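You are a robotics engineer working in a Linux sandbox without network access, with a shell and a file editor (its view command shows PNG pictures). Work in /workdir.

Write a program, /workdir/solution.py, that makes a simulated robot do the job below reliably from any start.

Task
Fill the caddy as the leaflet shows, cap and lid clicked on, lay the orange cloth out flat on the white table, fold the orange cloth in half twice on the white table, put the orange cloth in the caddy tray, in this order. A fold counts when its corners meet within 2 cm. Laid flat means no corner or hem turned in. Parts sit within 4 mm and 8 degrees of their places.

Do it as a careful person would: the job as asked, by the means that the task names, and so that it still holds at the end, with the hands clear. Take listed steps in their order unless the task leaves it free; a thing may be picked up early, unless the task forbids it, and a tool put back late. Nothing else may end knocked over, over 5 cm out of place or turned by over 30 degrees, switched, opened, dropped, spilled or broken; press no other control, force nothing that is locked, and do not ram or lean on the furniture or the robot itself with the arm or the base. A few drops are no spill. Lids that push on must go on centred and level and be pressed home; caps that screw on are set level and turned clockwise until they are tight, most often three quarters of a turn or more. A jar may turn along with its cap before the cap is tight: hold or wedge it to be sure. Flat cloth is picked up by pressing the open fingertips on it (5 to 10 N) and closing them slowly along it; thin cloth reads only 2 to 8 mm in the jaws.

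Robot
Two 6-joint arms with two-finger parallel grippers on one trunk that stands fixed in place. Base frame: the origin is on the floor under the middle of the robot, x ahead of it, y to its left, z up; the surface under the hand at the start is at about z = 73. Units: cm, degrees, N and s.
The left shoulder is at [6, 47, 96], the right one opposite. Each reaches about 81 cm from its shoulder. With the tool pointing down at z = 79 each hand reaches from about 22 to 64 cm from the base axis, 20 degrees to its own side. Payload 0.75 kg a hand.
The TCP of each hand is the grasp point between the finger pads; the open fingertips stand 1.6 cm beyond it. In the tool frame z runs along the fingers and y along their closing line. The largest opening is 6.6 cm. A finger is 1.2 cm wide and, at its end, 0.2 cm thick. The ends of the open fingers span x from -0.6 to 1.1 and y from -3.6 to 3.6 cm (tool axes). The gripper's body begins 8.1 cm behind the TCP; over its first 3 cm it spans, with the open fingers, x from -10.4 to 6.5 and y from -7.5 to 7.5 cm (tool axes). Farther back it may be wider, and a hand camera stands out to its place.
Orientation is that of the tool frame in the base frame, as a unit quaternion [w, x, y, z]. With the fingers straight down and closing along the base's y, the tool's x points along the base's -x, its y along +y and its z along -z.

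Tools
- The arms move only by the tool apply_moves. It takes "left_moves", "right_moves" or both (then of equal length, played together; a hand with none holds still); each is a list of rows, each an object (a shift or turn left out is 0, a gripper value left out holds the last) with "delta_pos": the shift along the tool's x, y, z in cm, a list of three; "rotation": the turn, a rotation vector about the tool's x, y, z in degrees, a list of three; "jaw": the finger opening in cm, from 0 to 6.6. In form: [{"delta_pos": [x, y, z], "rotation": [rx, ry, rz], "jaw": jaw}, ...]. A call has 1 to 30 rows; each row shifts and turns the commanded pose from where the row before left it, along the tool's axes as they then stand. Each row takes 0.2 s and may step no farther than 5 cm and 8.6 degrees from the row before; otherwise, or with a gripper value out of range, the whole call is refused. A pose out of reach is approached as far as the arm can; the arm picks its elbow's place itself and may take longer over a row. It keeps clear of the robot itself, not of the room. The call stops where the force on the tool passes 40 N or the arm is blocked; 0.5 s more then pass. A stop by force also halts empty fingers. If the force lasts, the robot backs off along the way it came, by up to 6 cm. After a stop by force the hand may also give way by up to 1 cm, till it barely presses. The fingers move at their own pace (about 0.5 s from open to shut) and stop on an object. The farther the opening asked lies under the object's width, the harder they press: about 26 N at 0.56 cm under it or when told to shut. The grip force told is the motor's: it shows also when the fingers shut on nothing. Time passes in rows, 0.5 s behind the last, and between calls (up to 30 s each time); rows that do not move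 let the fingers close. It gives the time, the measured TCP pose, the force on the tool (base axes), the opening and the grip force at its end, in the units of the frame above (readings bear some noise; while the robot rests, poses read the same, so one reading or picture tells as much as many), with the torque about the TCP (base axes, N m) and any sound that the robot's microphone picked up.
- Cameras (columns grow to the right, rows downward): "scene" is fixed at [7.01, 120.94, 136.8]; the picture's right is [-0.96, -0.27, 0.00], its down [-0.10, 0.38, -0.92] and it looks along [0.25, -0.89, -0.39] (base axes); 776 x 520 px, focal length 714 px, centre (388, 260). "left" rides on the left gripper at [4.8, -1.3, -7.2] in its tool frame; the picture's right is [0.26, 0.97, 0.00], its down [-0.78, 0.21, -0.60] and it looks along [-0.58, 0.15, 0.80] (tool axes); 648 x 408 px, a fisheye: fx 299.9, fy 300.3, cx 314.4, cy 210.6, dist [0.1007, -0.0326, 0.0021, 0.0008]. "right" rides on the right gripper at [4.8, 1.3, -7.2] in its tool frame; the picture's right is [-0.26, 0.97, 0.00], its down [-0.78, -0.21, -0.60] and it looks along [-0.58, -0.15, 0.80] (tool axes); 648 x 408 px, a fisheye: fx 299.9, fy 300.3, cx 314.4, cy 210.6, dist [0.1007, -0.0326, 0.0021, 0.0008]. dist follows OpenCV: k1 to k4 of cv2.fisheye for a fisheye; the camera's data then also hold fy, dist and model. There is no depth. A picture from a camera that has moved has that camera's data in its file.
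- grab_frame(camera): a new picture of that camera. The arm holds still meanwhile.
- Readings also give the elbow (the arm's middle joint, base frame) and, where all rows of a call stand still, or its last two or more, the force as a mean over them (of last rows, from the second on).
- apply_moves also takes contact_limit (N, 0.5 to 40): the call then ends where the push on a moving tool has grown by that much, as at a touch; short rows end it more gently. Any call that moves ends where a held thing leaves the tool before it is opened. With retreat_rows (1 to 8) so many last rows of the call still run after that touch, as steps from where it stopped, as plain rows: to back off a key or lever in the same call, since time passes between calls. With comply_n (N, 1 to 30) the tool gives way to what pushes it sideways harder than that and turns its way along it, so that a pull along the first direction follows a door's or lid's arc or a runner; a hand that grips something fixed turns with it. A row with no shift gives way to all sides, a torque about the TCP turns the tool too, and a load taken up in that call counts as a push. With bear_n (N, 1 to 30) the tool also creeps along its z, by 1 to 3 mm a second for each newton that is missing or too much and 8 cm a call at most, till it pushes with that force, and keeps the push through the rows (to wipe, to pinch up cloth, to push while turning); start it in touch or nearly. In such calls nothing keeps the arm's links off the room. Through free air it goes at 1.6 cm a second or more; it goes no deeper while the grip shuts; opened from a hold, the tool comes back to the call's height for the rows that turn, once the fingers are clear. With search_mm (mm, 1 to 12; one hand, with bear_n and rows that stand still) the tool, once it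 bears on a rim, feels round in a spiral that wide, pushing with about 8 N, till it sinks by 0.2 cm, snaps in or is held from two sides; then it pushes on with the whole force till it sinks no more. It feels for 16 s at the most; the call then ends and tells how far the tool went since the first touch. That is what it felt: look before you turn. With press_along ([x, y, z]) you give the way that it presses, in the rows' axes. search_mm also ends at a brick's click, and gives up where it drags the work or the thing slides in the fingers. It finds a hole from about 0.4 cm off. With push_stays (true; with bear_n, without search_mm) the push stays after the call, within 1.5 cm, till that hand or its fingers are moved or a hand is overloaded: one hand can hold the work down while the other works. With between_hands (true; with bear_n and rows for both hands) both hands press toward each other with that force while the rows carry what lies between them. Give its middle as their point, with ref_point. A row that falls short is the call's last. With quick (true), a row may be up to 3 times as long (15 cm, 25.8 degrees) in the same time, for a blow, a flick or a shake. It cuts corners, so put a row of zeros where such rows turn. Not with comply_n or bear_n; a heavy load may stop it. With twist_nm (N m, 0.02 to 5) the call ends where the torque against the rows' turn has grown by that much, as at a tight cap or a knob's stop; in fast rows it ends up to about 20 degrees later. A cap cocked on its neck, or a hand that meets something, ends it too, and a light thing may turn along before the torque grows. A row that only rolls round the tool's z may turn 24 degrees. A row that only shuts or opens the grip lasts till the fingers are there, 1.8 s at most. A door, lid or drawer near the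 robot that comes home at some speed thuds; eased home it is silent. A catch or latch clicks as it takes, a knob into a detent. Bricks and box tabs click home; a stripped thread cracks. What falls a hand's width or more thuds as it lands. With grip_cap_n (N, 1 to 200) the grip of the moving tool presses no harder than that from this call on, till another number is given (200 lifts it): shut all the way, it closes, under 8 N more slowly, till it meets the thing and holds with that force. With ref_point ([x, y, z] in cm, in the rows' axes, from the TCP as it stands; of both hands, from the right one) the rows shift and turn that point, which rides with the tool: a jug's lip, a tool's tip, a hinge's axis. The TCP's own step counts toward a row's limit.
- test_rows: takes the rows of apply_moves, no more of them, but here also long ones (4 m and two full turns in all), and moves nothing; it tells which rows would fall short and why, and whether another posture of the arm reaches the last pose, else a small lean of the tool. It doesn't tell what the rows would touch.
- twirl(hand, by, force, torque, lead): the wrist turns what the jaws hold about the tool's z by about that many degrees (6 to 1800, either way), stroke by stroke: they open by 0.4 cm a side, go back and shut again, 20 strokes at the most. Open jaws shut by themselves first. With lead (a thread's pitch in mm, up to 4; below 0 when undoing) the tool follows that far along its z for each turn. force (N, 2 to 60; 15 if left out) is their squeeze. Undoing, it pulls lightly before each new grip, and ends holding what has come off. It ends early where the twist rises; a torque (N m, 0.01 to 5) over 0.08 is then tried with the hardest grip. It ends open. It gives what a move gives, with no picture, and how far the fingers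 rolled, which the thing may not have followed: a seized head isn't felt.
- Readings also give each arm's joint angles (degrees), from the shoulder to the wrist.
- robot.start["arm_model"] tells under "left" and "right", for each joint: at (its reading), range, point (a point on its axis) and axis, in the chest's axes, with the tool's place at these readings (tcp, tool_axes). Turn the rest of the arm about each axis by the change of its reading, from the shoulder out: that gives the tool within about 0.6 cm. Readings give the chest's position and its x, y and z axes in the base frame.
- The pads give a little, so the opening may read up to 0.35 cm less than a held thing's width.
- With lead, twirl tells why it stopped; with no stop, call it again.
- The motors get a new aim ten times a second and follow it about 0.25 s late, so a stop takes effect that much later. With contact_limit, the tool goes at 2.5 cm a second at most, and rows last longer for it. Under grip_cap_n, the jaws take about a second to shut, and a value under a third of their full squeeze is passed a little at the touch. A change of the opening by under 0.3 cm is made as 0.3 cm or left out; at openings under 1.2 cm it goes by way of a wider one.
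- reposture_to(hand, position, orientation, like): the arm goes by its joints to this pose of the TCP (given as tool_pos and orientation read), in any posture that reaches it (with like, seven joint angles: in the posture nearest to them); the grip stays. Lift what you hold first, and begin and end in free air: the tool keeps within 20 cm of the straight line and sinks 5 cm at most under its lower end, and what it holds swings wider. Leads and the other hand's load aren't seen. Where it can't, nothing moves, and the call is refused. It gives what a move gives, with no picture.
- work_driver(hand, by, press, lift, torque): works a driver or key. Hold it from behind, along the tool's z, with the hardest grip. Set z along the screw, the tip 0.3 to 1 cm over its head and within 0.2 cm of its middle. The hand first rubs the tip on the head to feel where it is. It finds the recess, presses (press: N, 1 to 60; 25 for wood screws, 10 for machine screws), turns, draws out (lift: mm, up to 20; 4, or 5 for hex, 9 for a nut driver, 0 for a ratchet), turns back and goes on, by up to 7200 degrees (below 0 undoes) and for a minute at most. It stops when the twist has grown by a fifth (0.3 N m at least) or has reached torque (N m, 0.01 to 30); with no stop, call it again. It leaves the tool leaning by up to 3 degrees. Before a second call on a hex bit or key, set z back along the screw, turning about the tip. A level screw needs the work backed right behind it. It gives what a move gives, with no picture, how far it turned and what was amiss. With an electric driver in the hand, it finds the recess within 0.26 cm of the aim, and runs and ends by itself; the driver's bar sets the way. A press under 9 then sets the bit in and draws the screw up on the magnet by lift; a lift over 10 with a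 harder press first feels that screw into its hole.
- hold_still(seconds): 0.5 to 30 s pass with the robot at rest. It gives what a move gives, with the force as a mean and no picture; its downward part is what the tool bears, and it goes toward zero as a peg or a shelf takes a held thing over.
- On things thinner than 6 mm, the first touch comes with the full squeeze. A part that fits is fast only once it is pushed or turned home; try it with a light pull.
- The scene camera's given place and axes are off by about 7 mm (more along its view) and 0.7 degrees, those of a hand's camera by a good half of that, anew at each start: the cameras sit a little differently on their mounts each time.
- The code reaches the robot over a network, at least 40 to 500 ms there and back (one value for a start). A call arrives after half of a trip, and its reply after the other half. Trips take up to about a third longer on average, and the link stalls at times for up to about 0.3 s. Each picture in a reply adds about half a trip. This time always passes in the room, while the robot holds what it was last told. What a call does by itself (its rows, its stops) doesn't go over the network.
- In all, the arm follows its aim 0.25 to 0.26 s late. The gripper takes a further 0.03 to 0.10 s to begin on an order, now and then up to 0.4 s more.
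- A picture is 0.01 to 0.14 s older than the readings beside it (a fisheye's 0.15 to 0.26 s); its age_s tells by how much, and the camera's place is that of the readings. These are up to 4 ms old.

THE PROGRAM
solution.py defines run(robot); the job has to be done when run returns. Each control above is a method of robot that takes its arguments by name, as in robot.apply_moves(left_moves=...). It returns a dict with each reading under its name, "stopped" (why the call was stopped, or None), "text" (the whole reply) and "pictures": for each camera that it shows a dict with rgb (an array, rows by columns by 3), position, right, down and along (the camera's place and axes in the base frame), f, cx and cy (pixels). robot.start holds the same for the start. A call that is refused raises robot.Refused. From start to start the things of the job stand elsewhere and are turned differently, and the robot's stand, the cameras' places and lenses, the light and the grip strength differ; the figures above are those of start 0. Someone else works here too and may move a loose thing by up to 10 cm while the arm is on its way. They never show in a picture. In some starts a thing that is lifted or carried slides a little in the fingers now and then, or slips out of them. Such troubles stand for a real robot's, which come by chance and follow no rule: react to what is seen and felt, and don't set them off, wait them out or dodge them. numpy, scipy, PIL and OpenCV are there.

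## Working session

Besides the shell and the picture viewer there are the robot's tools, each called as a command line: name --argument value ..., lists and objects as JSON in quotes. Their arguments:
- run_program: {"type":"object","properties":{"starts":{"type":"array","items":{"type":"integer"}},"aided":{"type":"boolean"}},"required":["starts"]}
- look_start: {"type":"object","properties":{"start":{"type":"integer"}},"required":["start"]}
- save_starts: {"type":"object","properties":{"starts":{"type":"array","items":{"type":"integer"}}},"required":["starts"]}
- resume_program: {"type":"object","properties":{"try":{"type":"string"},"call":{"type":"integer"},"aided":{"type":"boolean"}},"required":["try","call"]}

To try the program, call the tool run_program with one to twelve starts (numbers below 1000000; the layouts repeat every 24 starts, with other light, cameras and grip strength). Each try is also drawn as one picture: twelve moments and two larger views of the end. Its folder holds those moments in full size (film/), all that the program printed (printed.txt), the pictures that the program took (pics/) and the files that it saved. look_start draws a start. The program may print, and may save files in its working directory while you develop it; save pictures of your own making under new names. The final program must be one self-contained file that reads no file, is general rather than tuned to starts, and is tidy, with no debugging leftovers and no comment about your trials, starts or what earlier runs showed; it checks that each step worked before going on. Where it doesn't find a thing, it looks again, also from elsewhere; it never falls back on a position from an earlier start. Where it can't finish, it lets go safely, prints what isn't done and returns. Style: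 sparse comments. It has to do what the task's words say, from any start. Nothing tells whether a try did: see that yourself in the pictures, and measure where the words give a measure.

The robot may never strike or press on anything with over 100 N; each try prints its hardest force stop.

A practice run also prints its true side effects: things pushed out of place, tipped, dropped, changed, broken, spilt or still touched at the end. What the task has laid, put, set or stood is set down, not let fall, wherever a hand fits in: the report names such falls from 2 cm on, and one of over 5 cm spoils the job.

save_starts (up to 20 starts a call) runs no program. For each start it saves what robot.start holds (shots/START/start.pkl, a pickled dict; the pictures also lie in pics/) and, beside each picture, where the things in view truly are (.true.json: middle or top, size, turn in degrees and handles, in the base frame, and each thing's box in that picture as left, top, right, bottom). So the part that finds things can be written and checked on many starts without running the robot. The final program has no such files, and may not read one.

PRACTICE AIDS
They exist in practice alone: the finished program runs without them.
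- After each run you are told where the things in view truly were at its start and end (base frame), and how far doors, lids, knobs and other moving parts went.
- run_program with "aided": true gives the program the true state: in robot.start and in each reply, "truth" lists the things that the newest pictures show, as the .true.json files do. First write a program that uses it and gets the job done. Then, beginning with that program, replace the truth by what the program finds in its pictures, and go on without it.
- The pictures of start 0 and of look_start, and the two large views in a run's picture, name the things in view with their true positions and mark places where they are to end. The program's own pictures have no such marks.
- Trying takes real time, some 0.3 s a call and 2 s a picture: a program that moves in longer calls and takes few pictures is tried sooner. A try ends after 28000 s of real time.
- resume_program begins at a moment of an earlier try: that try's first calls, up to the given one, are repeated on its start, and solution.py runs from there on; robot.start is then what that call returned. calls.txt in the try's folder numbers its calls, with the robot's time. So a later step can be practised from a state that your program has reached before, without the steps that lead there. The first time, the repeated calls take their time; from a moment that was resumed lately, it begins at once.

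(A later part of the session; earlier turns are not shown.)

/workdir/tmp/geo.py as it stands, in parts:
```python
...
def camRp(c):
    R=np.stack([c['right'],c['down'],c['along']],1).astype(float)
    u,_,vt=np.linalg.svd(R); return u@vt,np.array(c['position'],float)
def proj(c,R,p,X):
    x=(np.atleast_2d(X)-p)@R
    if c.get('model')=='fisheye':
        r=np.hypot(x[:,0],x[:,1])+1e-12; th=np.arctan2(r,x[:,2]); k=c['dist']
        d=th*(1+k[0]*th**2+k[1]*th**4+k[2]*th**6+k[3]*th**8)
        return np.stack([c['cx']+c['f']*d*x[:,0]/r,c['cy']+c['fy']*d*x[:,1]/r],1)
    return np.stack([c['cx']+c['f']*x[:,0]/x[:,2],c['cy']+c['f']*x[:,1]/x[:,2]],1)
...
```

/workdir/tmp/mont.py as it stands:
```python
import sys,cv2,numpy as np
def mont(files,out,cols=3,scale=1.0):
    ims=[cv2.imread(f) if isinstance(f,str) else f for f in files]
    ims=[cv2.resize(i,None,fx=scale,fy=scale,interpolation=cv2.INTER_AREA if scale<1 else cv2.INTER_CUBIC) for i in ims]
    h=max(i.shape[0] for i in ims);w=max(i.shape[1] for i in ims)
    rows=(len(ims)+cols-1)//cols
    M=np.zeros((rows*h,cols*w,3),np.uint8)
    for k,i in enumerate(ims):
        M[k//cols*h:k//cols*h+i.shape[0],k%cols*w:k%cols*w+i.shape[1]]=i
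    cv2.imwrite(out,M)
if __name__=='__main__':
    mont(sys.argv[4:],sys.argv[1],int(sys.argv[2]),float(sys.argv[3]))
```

run_program --starts '[0,1,12]' --aided true

```text
start 0: the program ran to its end; ended at 37 s after 34 calls; force stops 0; side effects: none; picture: runs/004_start0/film.png
truly, at the start (base frame, cm): screen spray middle [31.5, -15.2, 77.8], turned 131.0 degrees; dust brush middle [28.4, -21.0, 79.1], turned -84.0 degrees; putty tin middle [28.5, -33.4, 74.8], turned -22.0 degrees; spray cap middle [34.3, 11.9, 74.5], turned 134.0 degrees; putty lid middle [36.2, -3.2, 73.6], turned 49.0 degrees; orange cloth middle [53.6, 0.9, 74.7], its own corners [[44.5, 8.4, 74.0], [47.2, 2.6, 73.1], [54.4, -11.3, 73.1], [58.9, 3.6, 75.0]], 30% lying open; white table top [56.8, 28.0, 73.0], turned -90.0 degrees; caddy tray top [45.3, -25.0, 73.6], turned -90.0 degrees; brush stand middle [28.4, -21.0, 74.2], turned -84.0 degrees; cleaning caddy middle [48.2, -25.0, 74.8], turned -90.0 degrees; leaflet middle [77.2, -3.2, 86.3], turned -91.0 degrees; green t-shirt middle [50.2, 49.2, 76.5], its own corners (two of the hem, then the upper outer ends) [[52.6, 43.1, 73.1], [47.9, 48.2, 73.1], [51.2, 59.9, 73.1], [54.0, 51.6, 73.1]], the middle of its top edge [52.3, 50.7, 80.7], 17% lying open
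truly, at the end (base frame, cm): screen spray middle [31.5, -15.2, 77.8], turned 131.0 degrees; dust brush middle [28.4, -21.0, 79.1], turned -84.0 degrees; putty tin middle [28.5, -33.4, 74.8], turned -22.0 degrees; spray cap middle [34.3, 11.9, 74.5], turned 134.0 degrees; putty lid middle [36.2, -3.2, 73.6], turned 49.0 degrees; orange cloth middle [53.6, 0.9, 74.7], its own corners [[44.5, 8.4, 74.0], [47.2, 2.6, 73.1], [54.4, -11.3, 73.1], [58.9, 3.6, 75.0]], 30% lying open; white table top [56.8, 28.0, 73.0], turned -90.0 degrees; caddy tray top [45.3, -25.0, 73.6], turned -90.0 degrees; brush stand middle [28.4, -21.0, 74.2], turned -84.0 degrees; green t-shirt middle [50.2, 49.2, 76.5], its own corners (two of the hem, then the upper outer ends) [[52.6, 43.1, 73.1], [47.9, 48.2, 73.1], [51.2, 59.9, 73.1], [54.0, 51.6, 73.1]], the middle of its top edge [52.3, 50.7, 80.7], 17% lying open; cleaning caddy middle [48.2, -25.0, 74.8], turned -90.0 degrees
[{'name': 'screen spray', 'centre': [31.5, -15.2, 77.8], 'size': [3.1, 3.1, 9.6], 'yaw': 131.0, 'tilt': 0, 'foot_top_z': [73.0, 82.6]}, {'name': 'dust brush', 'centre': [28.4, -21.0, 79.1], 'size': [1.8, 1.8, 11.0], 'yaw': -84.0, 'tilt': 0, 'foot_top_z': [73.6, 84.6]}, {'name': 'putty tin', 'centre'
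[ 0.24  0.18 -0.1 ] [ 0.  -0.2 -0.2] [36.8  2.5  0.  91.   0.  86.8 36.7] [2.5 2.4 0.3] 6.7 12
[-0.07 -0.14  0.1 ] [-0.3 -0.3 -0.1] [30.3 16.6  0.  86.8  0.  76.9 30.5] [-3.9 -2.7 -1.3] 8.3 15
[-0.32  0.02  0.2 ] [-0.1 -0.3 -0.2] [27.  29.6  0.  77.9  0.  72.9 27.1] [-5.1 -2.1  0. ] 9.9 18
[-0.04  0.15 -0.68] [-0.  -0.8  0.2] [21.2 20.   0.  97.8  2.  43.1 -5. ] [ 4.7  1.6 -0.1] 11.8 21
[-0.6  -0.01  0.18] [-0.2 -0.5  0.6] [ 16.1  32.    0.   88.6   5.3  40.3 -12.1] [-3.5 -1.4  1.3] 13.4 25
[-0.33 -0.03 -0.12] [ 0.3 -0.2  0.4] [22.8 36.   0.  82.1  1.7 42.2 -3.5] [-4.6 -2.8  0.9] 14.8 28
[ 0.   -0.02  0.19] [-0.1  0.3  0.3] [27.7 36.   0.  82.9  2.  35.9 -3.5] [0.7 1.  1. ] 16.1 31
[-0.18  0.17 -0.69] [-0.4 -0.   1. ] [ 19.5  28.6   0.   77.3   0.3  75.  -70.2] [ 4.5  1.  -1. ] 18.9 36
[ 0.15 -0.15 -0.55] [-0.6  0.6  0. ] [  28.3   21.8    0.    90.4  -15.2   53.4 -133.5] [ 4.1  1.4 -1.3] 22.1 42
[-0.12  0.02  0.09] [ 0.   0.6 -0. ] [  25.8   31.     0.    87.6  -20.8   42.9 -131.3] [-3.5 -2.2  0.1] 23.6 45
[ 0.25  0.03 -0.11] [-0.1 -0.1 -0. ] [ 4.280e+01 -3.800e+00  0.000e+00  1.122e+02  1.000e-01  7.170e+01
  4.290e+01] [ 2.8  2.2 -0.1] 29.1 52
[ 0.08  0.11 -0.17] [-0.4  0.  -0.4] [ 44.1 -13.    0.  123.4  -1.9  54.8   5.3] [ 1.8  1.9 -0.5] 31.3 57
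[ 0.26 -0.33  0.07] [-0.4 -0.1 -0.2] [ 56.4  15.1   0.   87.2  -0.3  77.7 -33.1] [-2.5 -4.  -1.7] 33.7 62
[-0.08  0.02 -0.44] [ 0.6 -0.5 -0.3] [36.8  2.1  0.  92.2  0.1 86.4 36.1] [ 1.8  0.3 -1.2] 37.0 67

start 1: the program ran to its end; ended at 36 s after 34 calls; force stops 0; side effects: none; picture: runs/004_start1/film.png
truly, at the start (base frame, cm): screen spray middle [28.9, -20.0, 77.8], turned -38.0 degrees; dust brush middle [32.2, -35.8, 79.1], turned -92.0 degrees; putty tin middle [31.8, -43.1, 74.8], turned -101.0 degrees; spray cap middle [28.8, -10.6, 74.5], turned 57.0 degrees; putty lid middle [41.8, -21.4, 73.6], turned -86.0 degrees; orange cloth middle [54.5, -11.1, 74.5], its own corners [[43.1, -7.2, 73.7], [48.4, -10.7, 73.1], [60.1, -19.0, 73.1], [59.4, -6.1, 74.7]], 30% lying open; white table top [56.8, 18.0, 73.0], turned -90.0 degrees; caddy tray top [45.3, -35.0, 73.6], turned -90.0 degrees; brush stand middle [32.2, -35.8, 74.2], turned -92.0 degrees; cleaning caddy middle [48.2, -35.0, 74.8], turned -90.0 degrees
truly, at the end (base frame, cm): screen spray middle [28.9, -20.0, 77.8], turned -38.0 degrees; dust brush middle [32.2, -35.8, 79.1], turned -92.0 degrees; putty tin middle [31.8, -43.1, 74.8], turned -101.0 degrees; spray cap middle [28.8, -10.6, 74.5], turned 57.0 degrees; putty lid middle [41.8, -21.4, 73.6], turned -86.0 degrees; orange cloth middle [54.5, -11.1, 74.5], its own corners [[43.1, -7.2, 73.7], [48.4, -10.7, 73.1], [60.1, -19.0, 73.1], [59.4, -6.1, 74.7]], 30% lying open; white table top [56.8, 18.0, 73.0], turned -90.0 degrees; caddy tray top [45.3, -35.0, 73.6], turned -90.0 degrees; brush stand middle [32.2, -35.8, 74.2], turned -92.0 degrees; cleaning caddy middle [48.2, -35.0, 74.8],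 turned -90.0 degrees; green t-shirt middle [50.2, 39.1, 76.5], its own corners (two of the hem, then the upper outer ends) [[52.6, 33.1, 73.1], [47.9, 38.2, 73.1], [51.2, 49.9, 73.1], [54.1, 41.6, 73.1]], the middle of its top edge [52.4, 40.7, 80.7], 17% lying open
[{'name': 'screen spray', 'centre': [28.9, -20.0, 77.8], 'size': [3.1, 3.1, 9.6], 'yaw': -38.0, 'tilt': 0, 'foot_top_z': [73.0, 82.6]}, {'name': 'dust brush', 'centre': [32.2, -35.8, 79.1], 'size': [1.8, 1.8, 11.0], 'yaw': -92.0, 'tilt': 0, 'foot_top_z': [73.6, 84.6]}, {'name': 'putty tin', 'centre'
[0.   0.1  0.27] [0.  0.5 0.3] [ 2.220e+01 -7.800e+00  0.000e+00  1.022e+02  1.000e-01  8.520e+01
  2.220e+01] [0.1 0.9 2. ] 6.9 13
[-0.44  0.06 -0.08] [ 0.  -0.6 -0.1] [18.   8.9  0.  98.2  0.1 73.6 17.9] [-3.7 -1.5 -1.3] 8.3 16
[-0.35  0.23 -0.04] [ 0.1 -0.7 -0.1] [15.8 23.2  0.  88.8  0.1 68.7 15.6] [-5.4 -0.5 -0.7] 9.8 19
[ 0.12  0.17 -0.57] [-0.1 -0.8  0.4] [  7.6  16.1   0.  103.7   8.9  42.3 -22.9] [4.4 0.6 0.1] 11.6 23
[-0.39  0.36 -0.16] [ 0.1 -0.5  0.5] [  4.3  29.9   0.   93.1  11.3  39.5 -28.3] [-4.2 -0.1  0.4] 13.1 26
[-0.35  0.05 -0.29] [ 0.2 -0.6  0.1] [ 11.4  31.4   0.   90.8   7.5  39.3 -18.8] [-4.8 -2.   0.7] 14.3 29
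[ 0.01 -0.29 -0.96] [-0.3 -1.1  0.5] [ 16.1  31.4   0.   93.5  11.   32.3 -21.7] [ 5.   1.3 -1.4] 15.6 32
[-0.31  0.36 -1.07] [0.  0.4 1.5] [  7.7  24.5   0.   84.9   0.6  72.2 -82.5] [ 0.   0.  -2.2] 18.3 36
[ 0.17 -0.17 -0.66] [-0.6  0.8  0.2] [  15.8   15.5    0.   100.4  -11.7   47.3 -146.9] [ 3.7  2.2 -0.7] 21.4 42
[-0.53  0.07 -0.1 ] [0.4 0.8 0. ] [  14.1   25.1    0.    98.3  -16.8   35.4 -144.5] [-4.5 -1.3  0.3] 22.6 45
[ 0.17 -0.08  0.  ] [0.2 0.1 0.2] [ 26.6 -15.    0.  123.6   0.2  71.3  26.3] [2.9 1.3 1.4] 28.1 52
[0.1  0.11 0.04] [-0.1  0.2  0.1] [ 23.9 -24.5   0.  132.8   5.1  57.2 -18.3] [2.4 2.9 1.2] 30.1 57
[-0.02 -0.39 -0.03] [-0.6 -0.4 -0.2] [ 47.8   0.4   0.  107.1  -0.5  72.7 -41.4] [-2.3 -4.2 -1.1] 32.4 62
[-0.16  0.03 -0.64] [ 0.8 -0.7 -0.3] [ 22.3  -7.2   0.  103.3   0.   84.7  21.5] [-0.1  1.1 -3.4] 35.6 69

start 12: the program ran to its end; ended at 45 s after 34 calls; force stops 0; side effects: none; picture: runs/004_start12/film.png
truly, at the start (base frame, cm): screen spray middle [38.3, -8.9, 77.8], turned -18.0 degrees; dust brush middle [36.1, -21.4, 79.1], turned -97.0 degrees; putty tin middle [33.5, -35.0, 74.8], turned -95.0 degrees; spray cap middle [31.5, -5.2, 74.5], turned 30.0 degrees; putty lid middle [45.5, 15.8, 73.6], turned -120.0 degrees; orange cloth middle [57.5, 1.3, 74.6], its own corners [[47.2, 6.0, 73.7], [52.1, 1.4, 73.1], [64.2, -5.6, 73.1], [62.6, 6.3, 76.8]], 26% lying open; white table top [61.8, 28.0, 73.0], turned -90.0 degrees; caddy tray top [50.3, -25.0, 73.6], turned -90.0 degrees; brush stand middle [36.1, -21.4, 74.2], turned -97.0 degrees; cleaning caddy middle [53.2, -25.0, 74.8], turned -90.0 degrees
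truly, at the end (base frame, cm): screen spray middle [38.3, -8.9, 77.8], turned -18.0 degrees; dust brush middle [36.1, -21.4, 79.1], turned -97.0 degrees; putty tin middle [33.5, -35.0, 74.8], turned -95.0 degrees; spray cap middle [31.5, -5.2, 74.5], turned 30.0 degrees; putty lid middle [45.5, 15.8, 73.6], turned -120.0 degrees; orange cloth middle [57.5, 1.3, 74.6], its own corners [[47.2, 6.0, 73.7], [52.1, 1.4, 73.1], [64.2, -5.6, 73.1], [62.6, 6.3, 76.8]], 26% lying open; white table top [61.8, 28.0, 73.0], turned -90.0 degrees; caddy tray top [50.3, -25.0, 73.6], turned -90.0 degrees; brush stand middle [36.1, -21.4, 74.2], turned -97.0 degrees; cleaning caddy middle [53.2, -25.0, 74.8], turned -90.0 degrees; green t-shirt middle [55.2, 49.2, 76.5], its own corners (two of the hem, then the upper outer ends) [[57.6, 43.1, 73.1], [52.9, 48.2, 73.1], [56.2, 59.9, 73.1], [59.0, 51.6, 73.1]], the middle of its top edge [57.3, 50.8, 80.7], 17% lying open
[{'name': 'screen spray', 'centre': [38.3, -8.9, 77.8], 'size': [3.1, 3.1, 9.6], 'yaw': -18.0, 'tilt': 0, 'foot_top_z': [73.0, 82.6]}, {'name': 'dust brush', 'centre': [36.1, -21.4, 79.1], 'size': [1.8, 1.8, 11.0], 'yaw': -97.0, 'tilt': 0, 'foot_top_z': [73.6, 84.6]}, {'name': 'putty tin', 'centre':
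[-0.28 -0.16 -0.14] [-0.2 -0.5 -0.2] [32.5  9.5  0.  82.   0.1 89.1 32.6] [-4.4 -2.3 -1.1] 8.0 13
[-0.22  0.1   0.  ] [-0.1 -0.6 -0.2] [27.6 25.5  0.  73.3  0.1 82.  27.6] [-5.4 -2.3 -1.8] 10.1 17
[-0.29  0.21 -0.08] [ 0.  -0.7 -0.2] [24.7 39.9  0.  60.2  0.1 80.7 24.6] [-5.6 -2.5 -0.9] 12.1 20
[ 0.01  0.14 -0.95] [-0.5 -1.   0.5] [18.9 28.5  0.  84.1  3.  48.7 -7.2] [ 6.2  1.3 -0.3] 14.5 25
[-0.43  0.09  0.  ] [-0.4 -0.7  0.5] [ 14.7  41.3   0.   71.9   5.1  48.  -12.6] [-6.2 -0.9  0.8] 16.5 29
[-0.31  0.03 -0.2 ] [ 0.4 -0.6  0.2] [20.8 45.4  0.  64.5  2.3 50.9 -5.7] [-5.7 -3.1 -0.2] 18.2 32
[ 0.01  0.12 -0.2 ] [ 0.1 -0.2  0.3] [25.3 45.3  0.  66.2  3.1 43.9 -6.4] [2.8 1.9 2.2] 20.1 35
[ 0.1   0.36 -1.01] [0.1 0.2 1.1] [ 17.7  39.9   0.   58.3   0.5  82.8 -72.5] [ 6.8  3.2 -0.3] 23.2 40
[ 0.1  -0.13 -0.92] [-0.6  0.9  0.3] [  25.6   30.5    0.    76.7  -13.4   58.1 -138.3] [ 5.8  2.9 -0.5] 26.8 46
[-0.34  0.05 -0.37] [ 0.  1. -0.] [  23.5   39.5    0.    73.   -17.5   48.4 -137.2] [-6.  -1.6  1.2] 28.6 49
[ 0.11 -0.06 -0.22] [-0.  -0.2  0. ] [ 37.4   3.    0.  104.3   0.2  72.9  37.3] [3.3 2.8 0.8] 34.6 58
[ 0.06  0.06 -0.11] [-0.4 -0.1 -0.1] [ 37.4  -6.    0.  116.1   0.6  55.1  -2.5] [2.5 2.5 0.4] 37.1 63
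[-0.14 -0.35 -0.01] [-0.5 -0.   0. ] [ 51.5  20.3   0.   79.4   0.   80.3 -38. ] [-3.9 -4.  -0.7] 40.0 68
[ 0.01  0.01 -0.94] [ 0.5 -0.9 -0.5] [32.5 10.5  0.  82.2  0.1 88.4 31.9] [-0.1 -0.4 -2.3] 43.7 76
```

```bash
cd /workdir; ls runs; ls -la --time-style=full-iso runs/*/log.pkl runs/*/solution.py
```

```text
003_start0
004_start0
004_start1
004_start12
-rw-r--r-- 1 agent agent   1893 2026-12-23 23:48:43.808955632 +0000 runs/003_start0/solution.py
-rw-r--r-- 1 agent agent 122035 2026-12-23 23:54:56.980840633 +0000 runs/004_start0/log.pkl
-rw-r--r-- 1 agent agent   5229 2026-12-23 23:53:45.914272816 +0000 runs/004_start0/solution.py
-rw-r--r-- 1 agent agent 121619 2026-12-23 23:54:59.756840734 +0000 runs/004_start1/log.pkl
-rw-r--r-- 1 agent agent   5229 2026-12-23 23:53:47.391117258 +0000 runs/004_start1/solution.py
-rw-r--r-- 1 agent agent 121596 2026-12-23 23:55:05.928840960 +0000 runs/004_start12/log.pkl
-rw-r--r-- 1 agent agent   5229 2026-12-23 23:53:45.723139597 +0000 runs/004_start12/solution.py
```

```bash
cd /workdir; ls runs/004_start0/pics | tr '\n' ' '; python3 tmp/mont.py tmp/m1.png 3 1.0 $(ls runs/004_start0/pics/*.png | grep -v 000_ | head -15)
```

```text
000_left.json 000_left.png 000_right.json 000_right.png 000_scene.json 000_scene.png 002_left.json 002_left.png 004_left.json 004_left.png 008_right.json 008_right.png 010_right.json 010_right.png 012_right.json 012_right.png 015_right.json 015_right.png 017_right.json 017_right.png 019_right.json 019_right.png 021_right.json 021_right.png 024_right.json 024_right.png 026_right.json 026_right.png 028_right.json 028_right.png 031_right.json 031_right.png 033_right.json 033_right.png 035_right.json 035_right.png 038_right.json 038_right.png 039_scene.json 039_scene.png 
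```

View /workdir/tmp/m1.png

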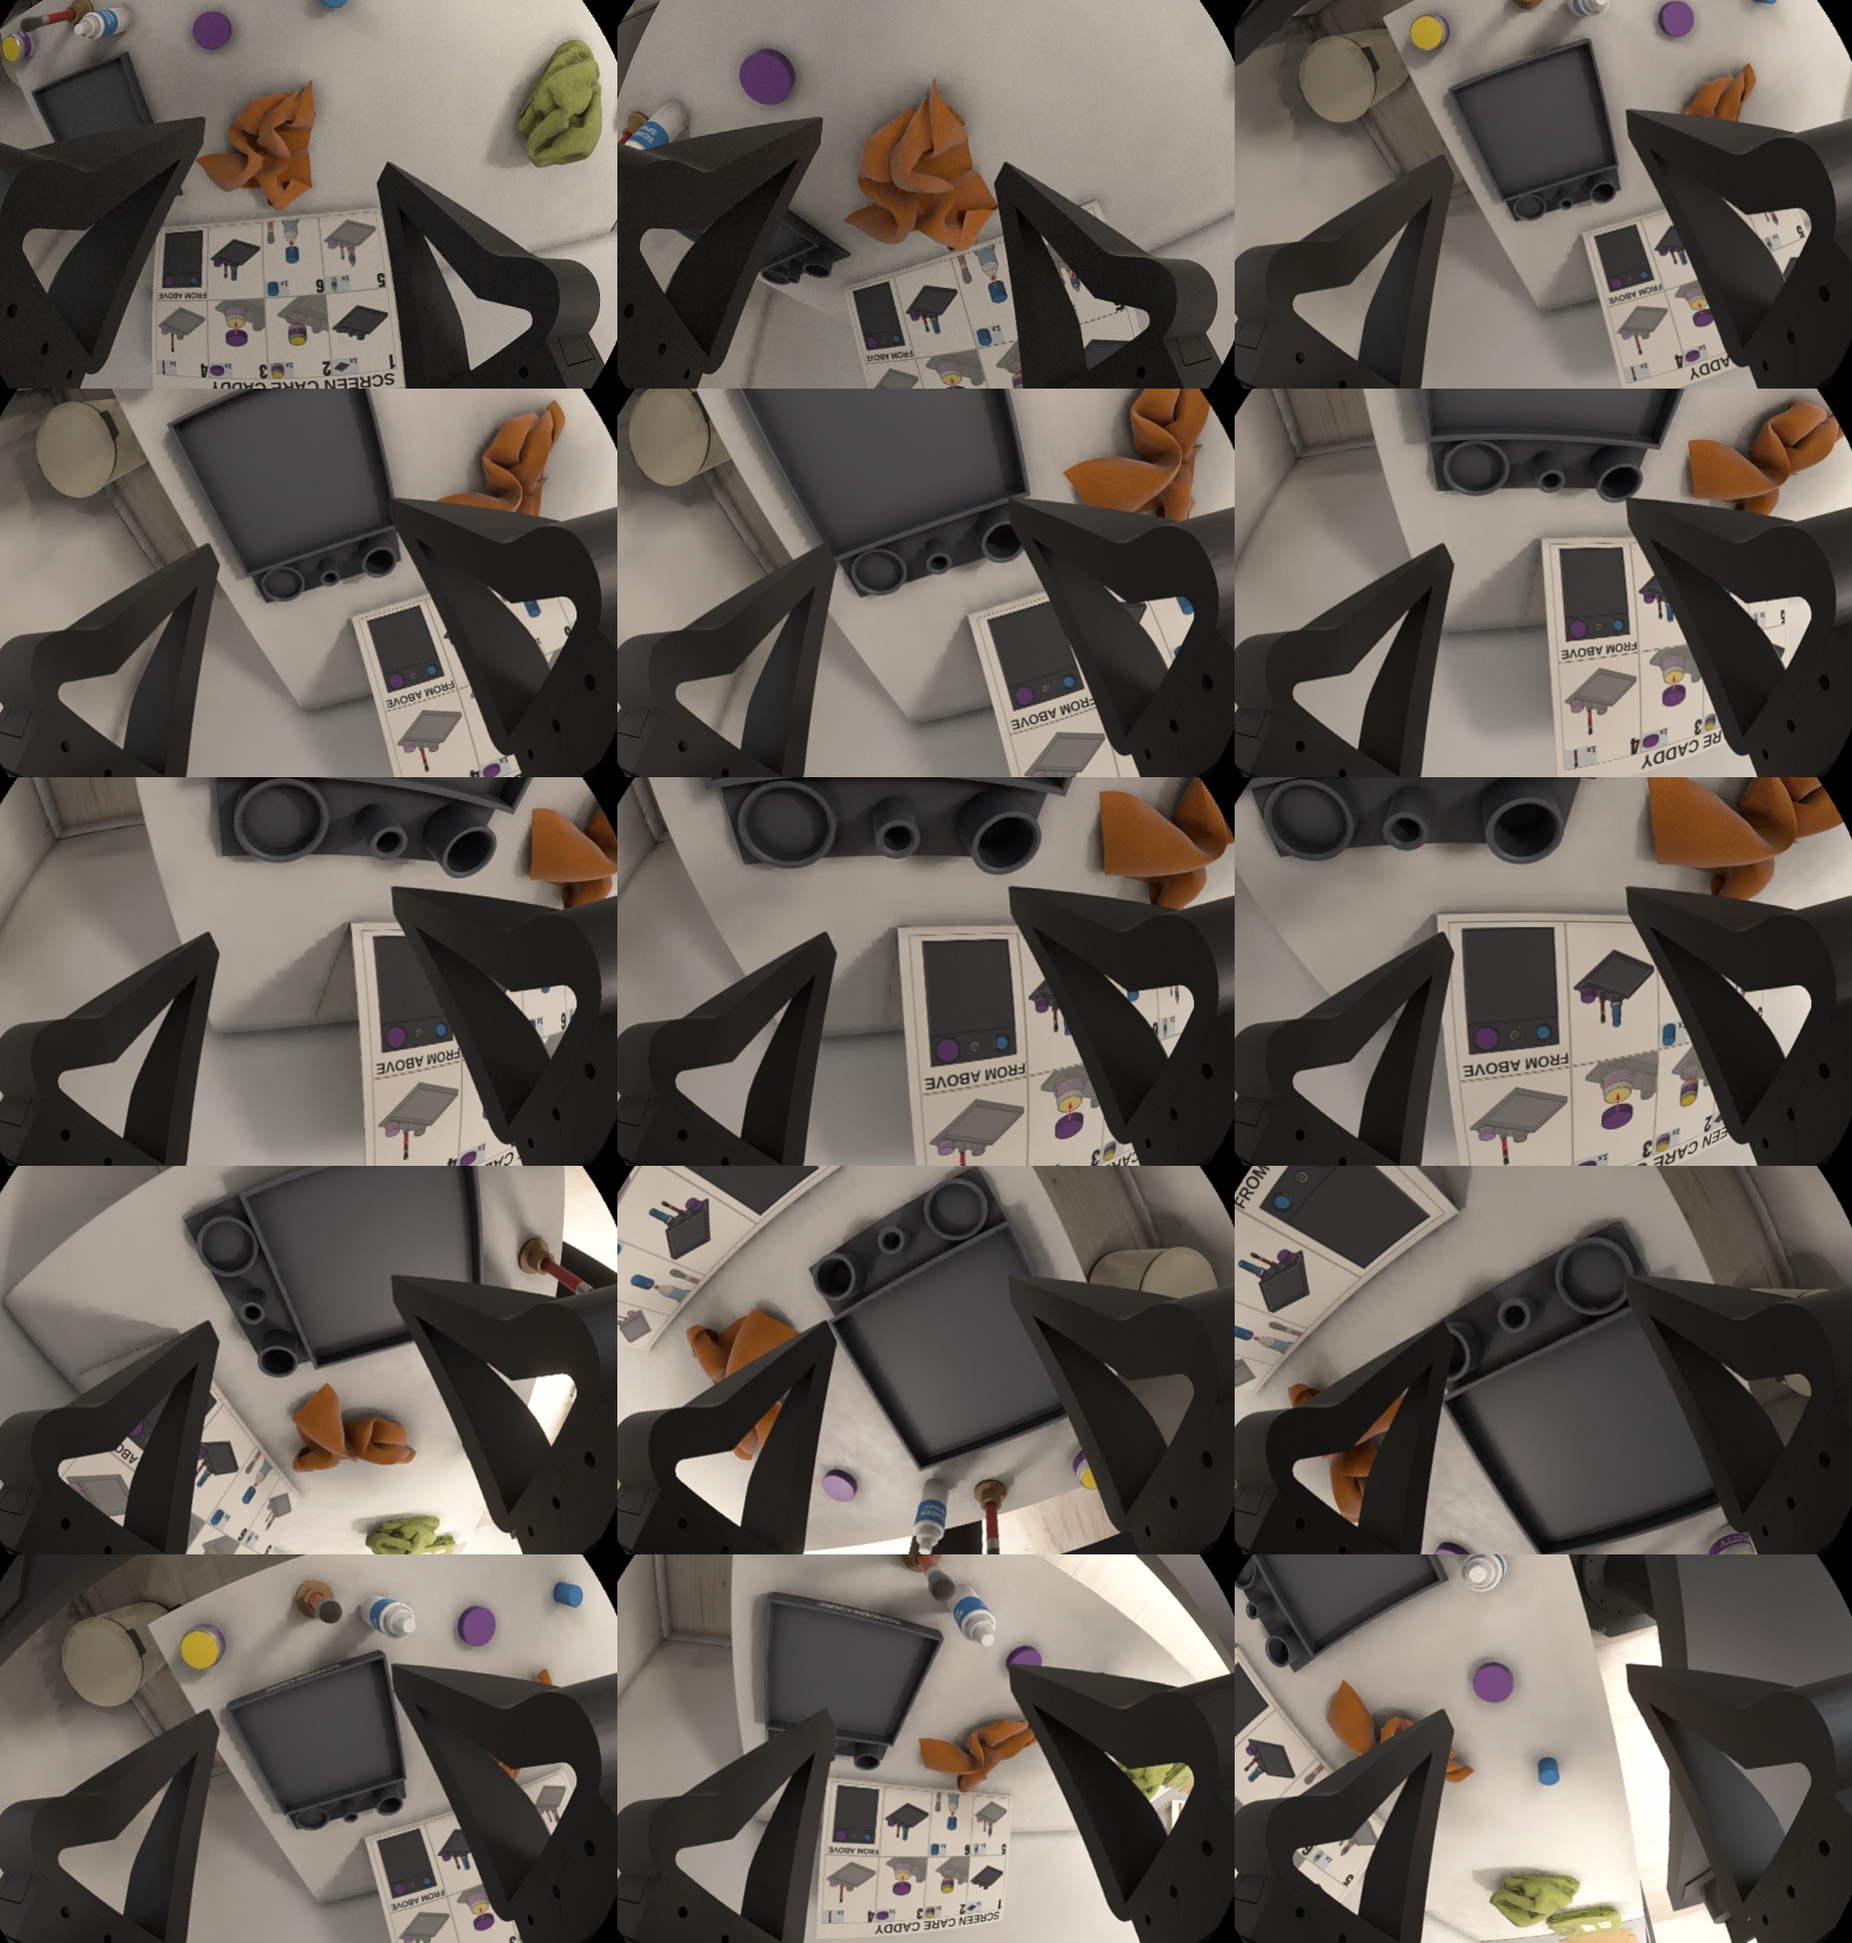

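```bash
cd /workdir; cat > tmp/ov.py <<'E'
import sys; sys.path.insert(0,'/workdir/tmp')
from geo import *; from mont import mont
def load(run,n,cam='right'):
    c=json.load(open(f'{run}/pics/{n:03d}_{cam}.json')); c['bgr']=cv2.imread(f'{run}/pics/{n:03d}_{cam}.png'); return c
def circ(x,y,z,r,n=60):
    a=np.linspace(0,2*np.pi,n); return np.c_[x+r*np.cos(a),y+r*np.sin(a),z+0*a]
def poly(P,n=15):
    P=np.array(P,float); return np.concatenate([np.linspace(P[i],P[i+1],n) for i in range(len(P)-1)])
def draw(im,c,R,p,curves,sc=1,col=(0,255,0)):
    for C in curves:
        q=(proj(c,R,p,C)+0.5)*sc-0.5
        cv2.polylines(im,[np.int32(q*16)],False,col,1,cv2.LINE_AA,4)
if __name__=='__main__':
    ims=[]
    for n in [10,19,24,26]:
        c=load('runs/004_start0',n); R,p=camRp(c)
        im=np.clip((c['bgr']/255.)**0.7*330,0,255).astype(np.uint8); im=cv2.resize(im,None,fx=1.5,fy=1.5,interpolation=cv2.INTER_CUBIC)
        o=np.array([45.3,-25,73])
        cv=[poly([[-9.4,-9.4,2.2],[9.4,-9.4,2.2],[9.4,9.4,2.2],[-9.4,9.4,2.2],[-9.4,-9.4,2.2]])+o, circ(12.3,-5.5,2,2.7)+o,circ(12.3,0.8,3.6,1.1)+o,circ(12.3,6,3.6,2.1)+o]
        draw(im,c,R,p,cv,1.5); ims.append(im)
    mont(ims,'tmp/a.png',2)
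E
python3 tmp/ov.py
```

```text
(no output)
```

View /workdir/tmp/a.png

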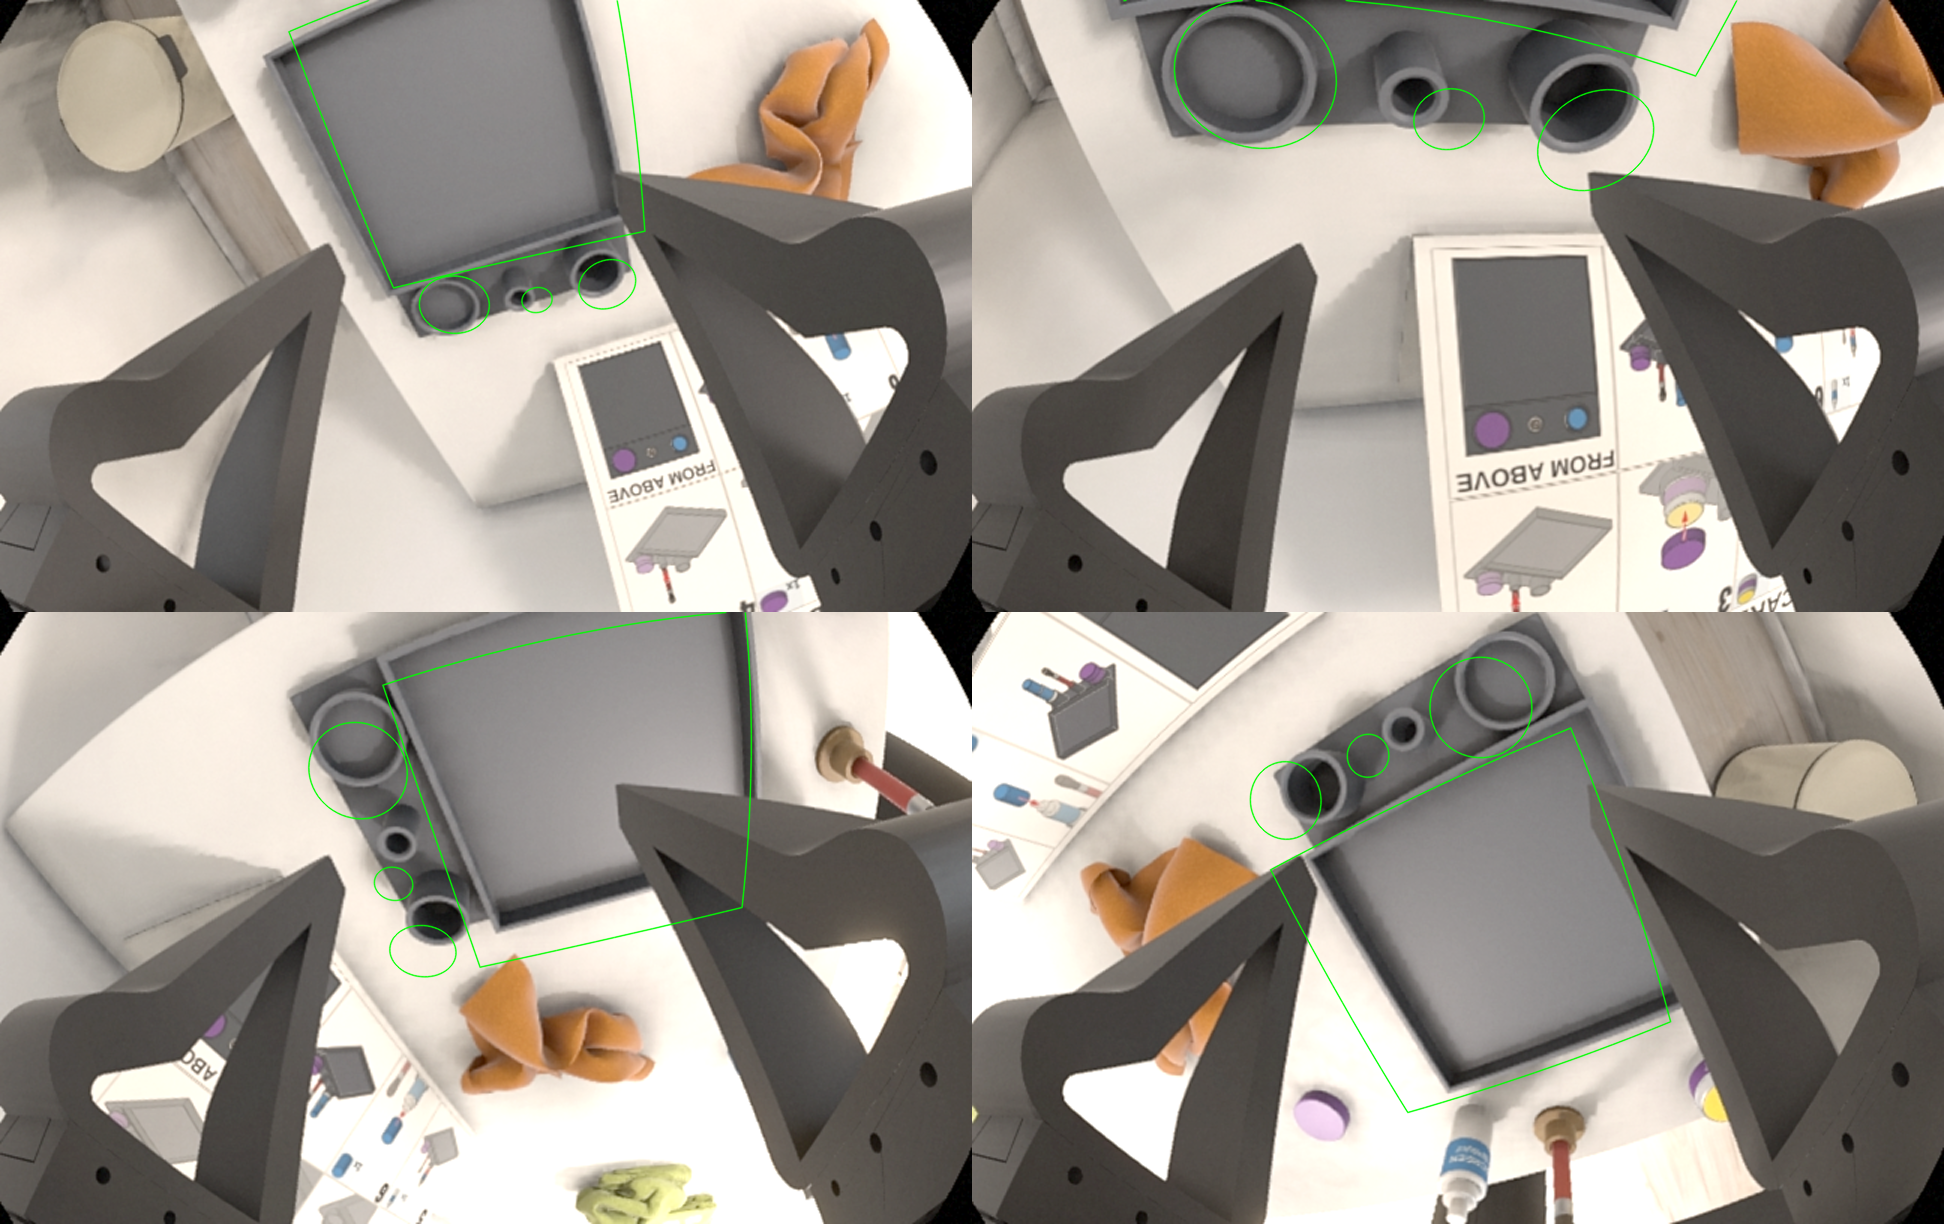

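```bash
cd /workdir; cat > tmp/ba0.py <<'E'
import sys; sys.path.insert(0,'/workdir/tmp')
from ov import *
obs={10:((0,0),dict(nr=(264,57),fr=(386,296),fl=(620,215),tin=(447,306),br=(520,299),sp=(596,273),pr=(418,338),pl=(632,270))),
19:((972,0),dict(tin=(1238,73),br=(1414,96),sp=(1583,104),pr=(1172,136),fr=(1110,18),fl=(1678,27))),
24:((0,612),dict(fr=(377,660),fl=(497,930),tin=(357,737),br=(397,843),sp=(436,920),pr=(290,695))),
26:((972,612),dict(fr=(1588,700),fl=(1305,857),nl=(1451,1088),tin=(1505,677),br=(1403,729),sp=(1313,785),pl=(1274,775)))}
cams={n:load('runs/004_start0',n) for n in obs}
def pts(g):
    h=g[0]; return dict(nr=(-9.4,-9.4,h),fr=(9.4,-9.4,h),fl=(9.4,9.4,h),nl=(-9.4,9.4,h),tin=(g[1],g[2],g[3]),br=(g[1],g[4],g[5]),sp=(g[1],g[6],3.6),pr=(15.2,-g[7],.6),pl=(15.2,g[7],.6))
def res(v):
    P=pts(v[:8]);o=[]
    for k,(n,(off,d)) in enumerate(obs.items()):
        w=v[8+6*k:14+6*k];R,p=camRp(cams[n]);R=Rot.from_rotvec(np.radians(w[:3])).as_matrix()@R;p=p+w[3:]
        for nm,uv in d.items(): o+=list(proj(cams[n],R,p,np.array(P[nm])+[45.3,-25,73])[0]-((np.array(uv)-off+.5)/1.5-.5))
        o+=list(w*0.05)
    return o
s=least_squares(res,np.r_[2.2,12.3,-5.5,2,0,3.6,6,9,np.zeros(24)])
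print(s.x[:8].round(2));print(s.x[8:].reshape(4,6).round(2),np.sqrt(np.mean(s.fun**2)))
E
python3 tmp/ba0.py
```

```text
[ 2.53 12.58 -5.94  1.22  0.13  3.5   6.13  9.47]
[[ 3.07  2.59 -5.02  1.54  0.69  1.92]
 [ 3.14  0.11 -5.55  0.2   0.34  1.  ]
 [ 5.46 -2.7  -4.53 -1.02 -0.59  0.05]
 [ 3.96  0.47 -4.14 -0.42  0.05  1.06]] 0.6529903394143158
```

```bash
cd /workdir; cat > tmp/fing.py <<'E'
import sys; sys.path.insert(0,'/workdir/tmp')
from ov import *
import pickle
# median picture per hand camera, to see the fingers
for cam in ['right','left']:
    ims=[]
    for s in range(24):
        i=cv2.imread(f'shots/{s}/pics/000_{cam}.png').astype(float).mean(2)
        ims.append(i<0.45*np.percentile(i,75))
    cv2.imwrite(f'tmp/{cam}_m.png',(np.mean(ims,0)*255).astype(np.uint8))
    d=pickle.load(open('shots/0/start.pkl','rb'));q=d[cam+'_orientation'];Rt=Rot.from_quat([q[1],q[2],q[3],q[0]]).as_matrix()
    R,p=camRp(d['pictures'][cam]);print(Rt.T@(p-d[cam+'_tool_pos']),(Rt.T@R).round(4))
c=load('runs/004_start0',4,'left'); c2=load('runs/004_start0',19)
mont(['tmp/right_m.png','tmp/left_m.png',np.clip((c2['bgr']/255.)**0.6*330,0,255).astype(np.uint8),np.clip((c['bgr']/255.)**0.6*330,0,255).astype(np.uint8)],'tmp/a.png',2,1.4)
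E
python3 tmp/fing.py
```

```text
[ 4.73925659  1.20062891 -7.25980972] [[-2.571e-01 -7.744e-01 -5.780e-01]
 [ 9.664e-01 -2.060e-01 -1.539e-01]
 [ 1.000e-04 -5.982e-01  8.014e-01]]
[ 4.90813319 -1.35719148 -7.25184527] [[ 0.2579 -0.7744 -0.5778]
 [ 0.9662  0.206   0.1551]
 [-0.001  -0.5983  0.8013]]
```

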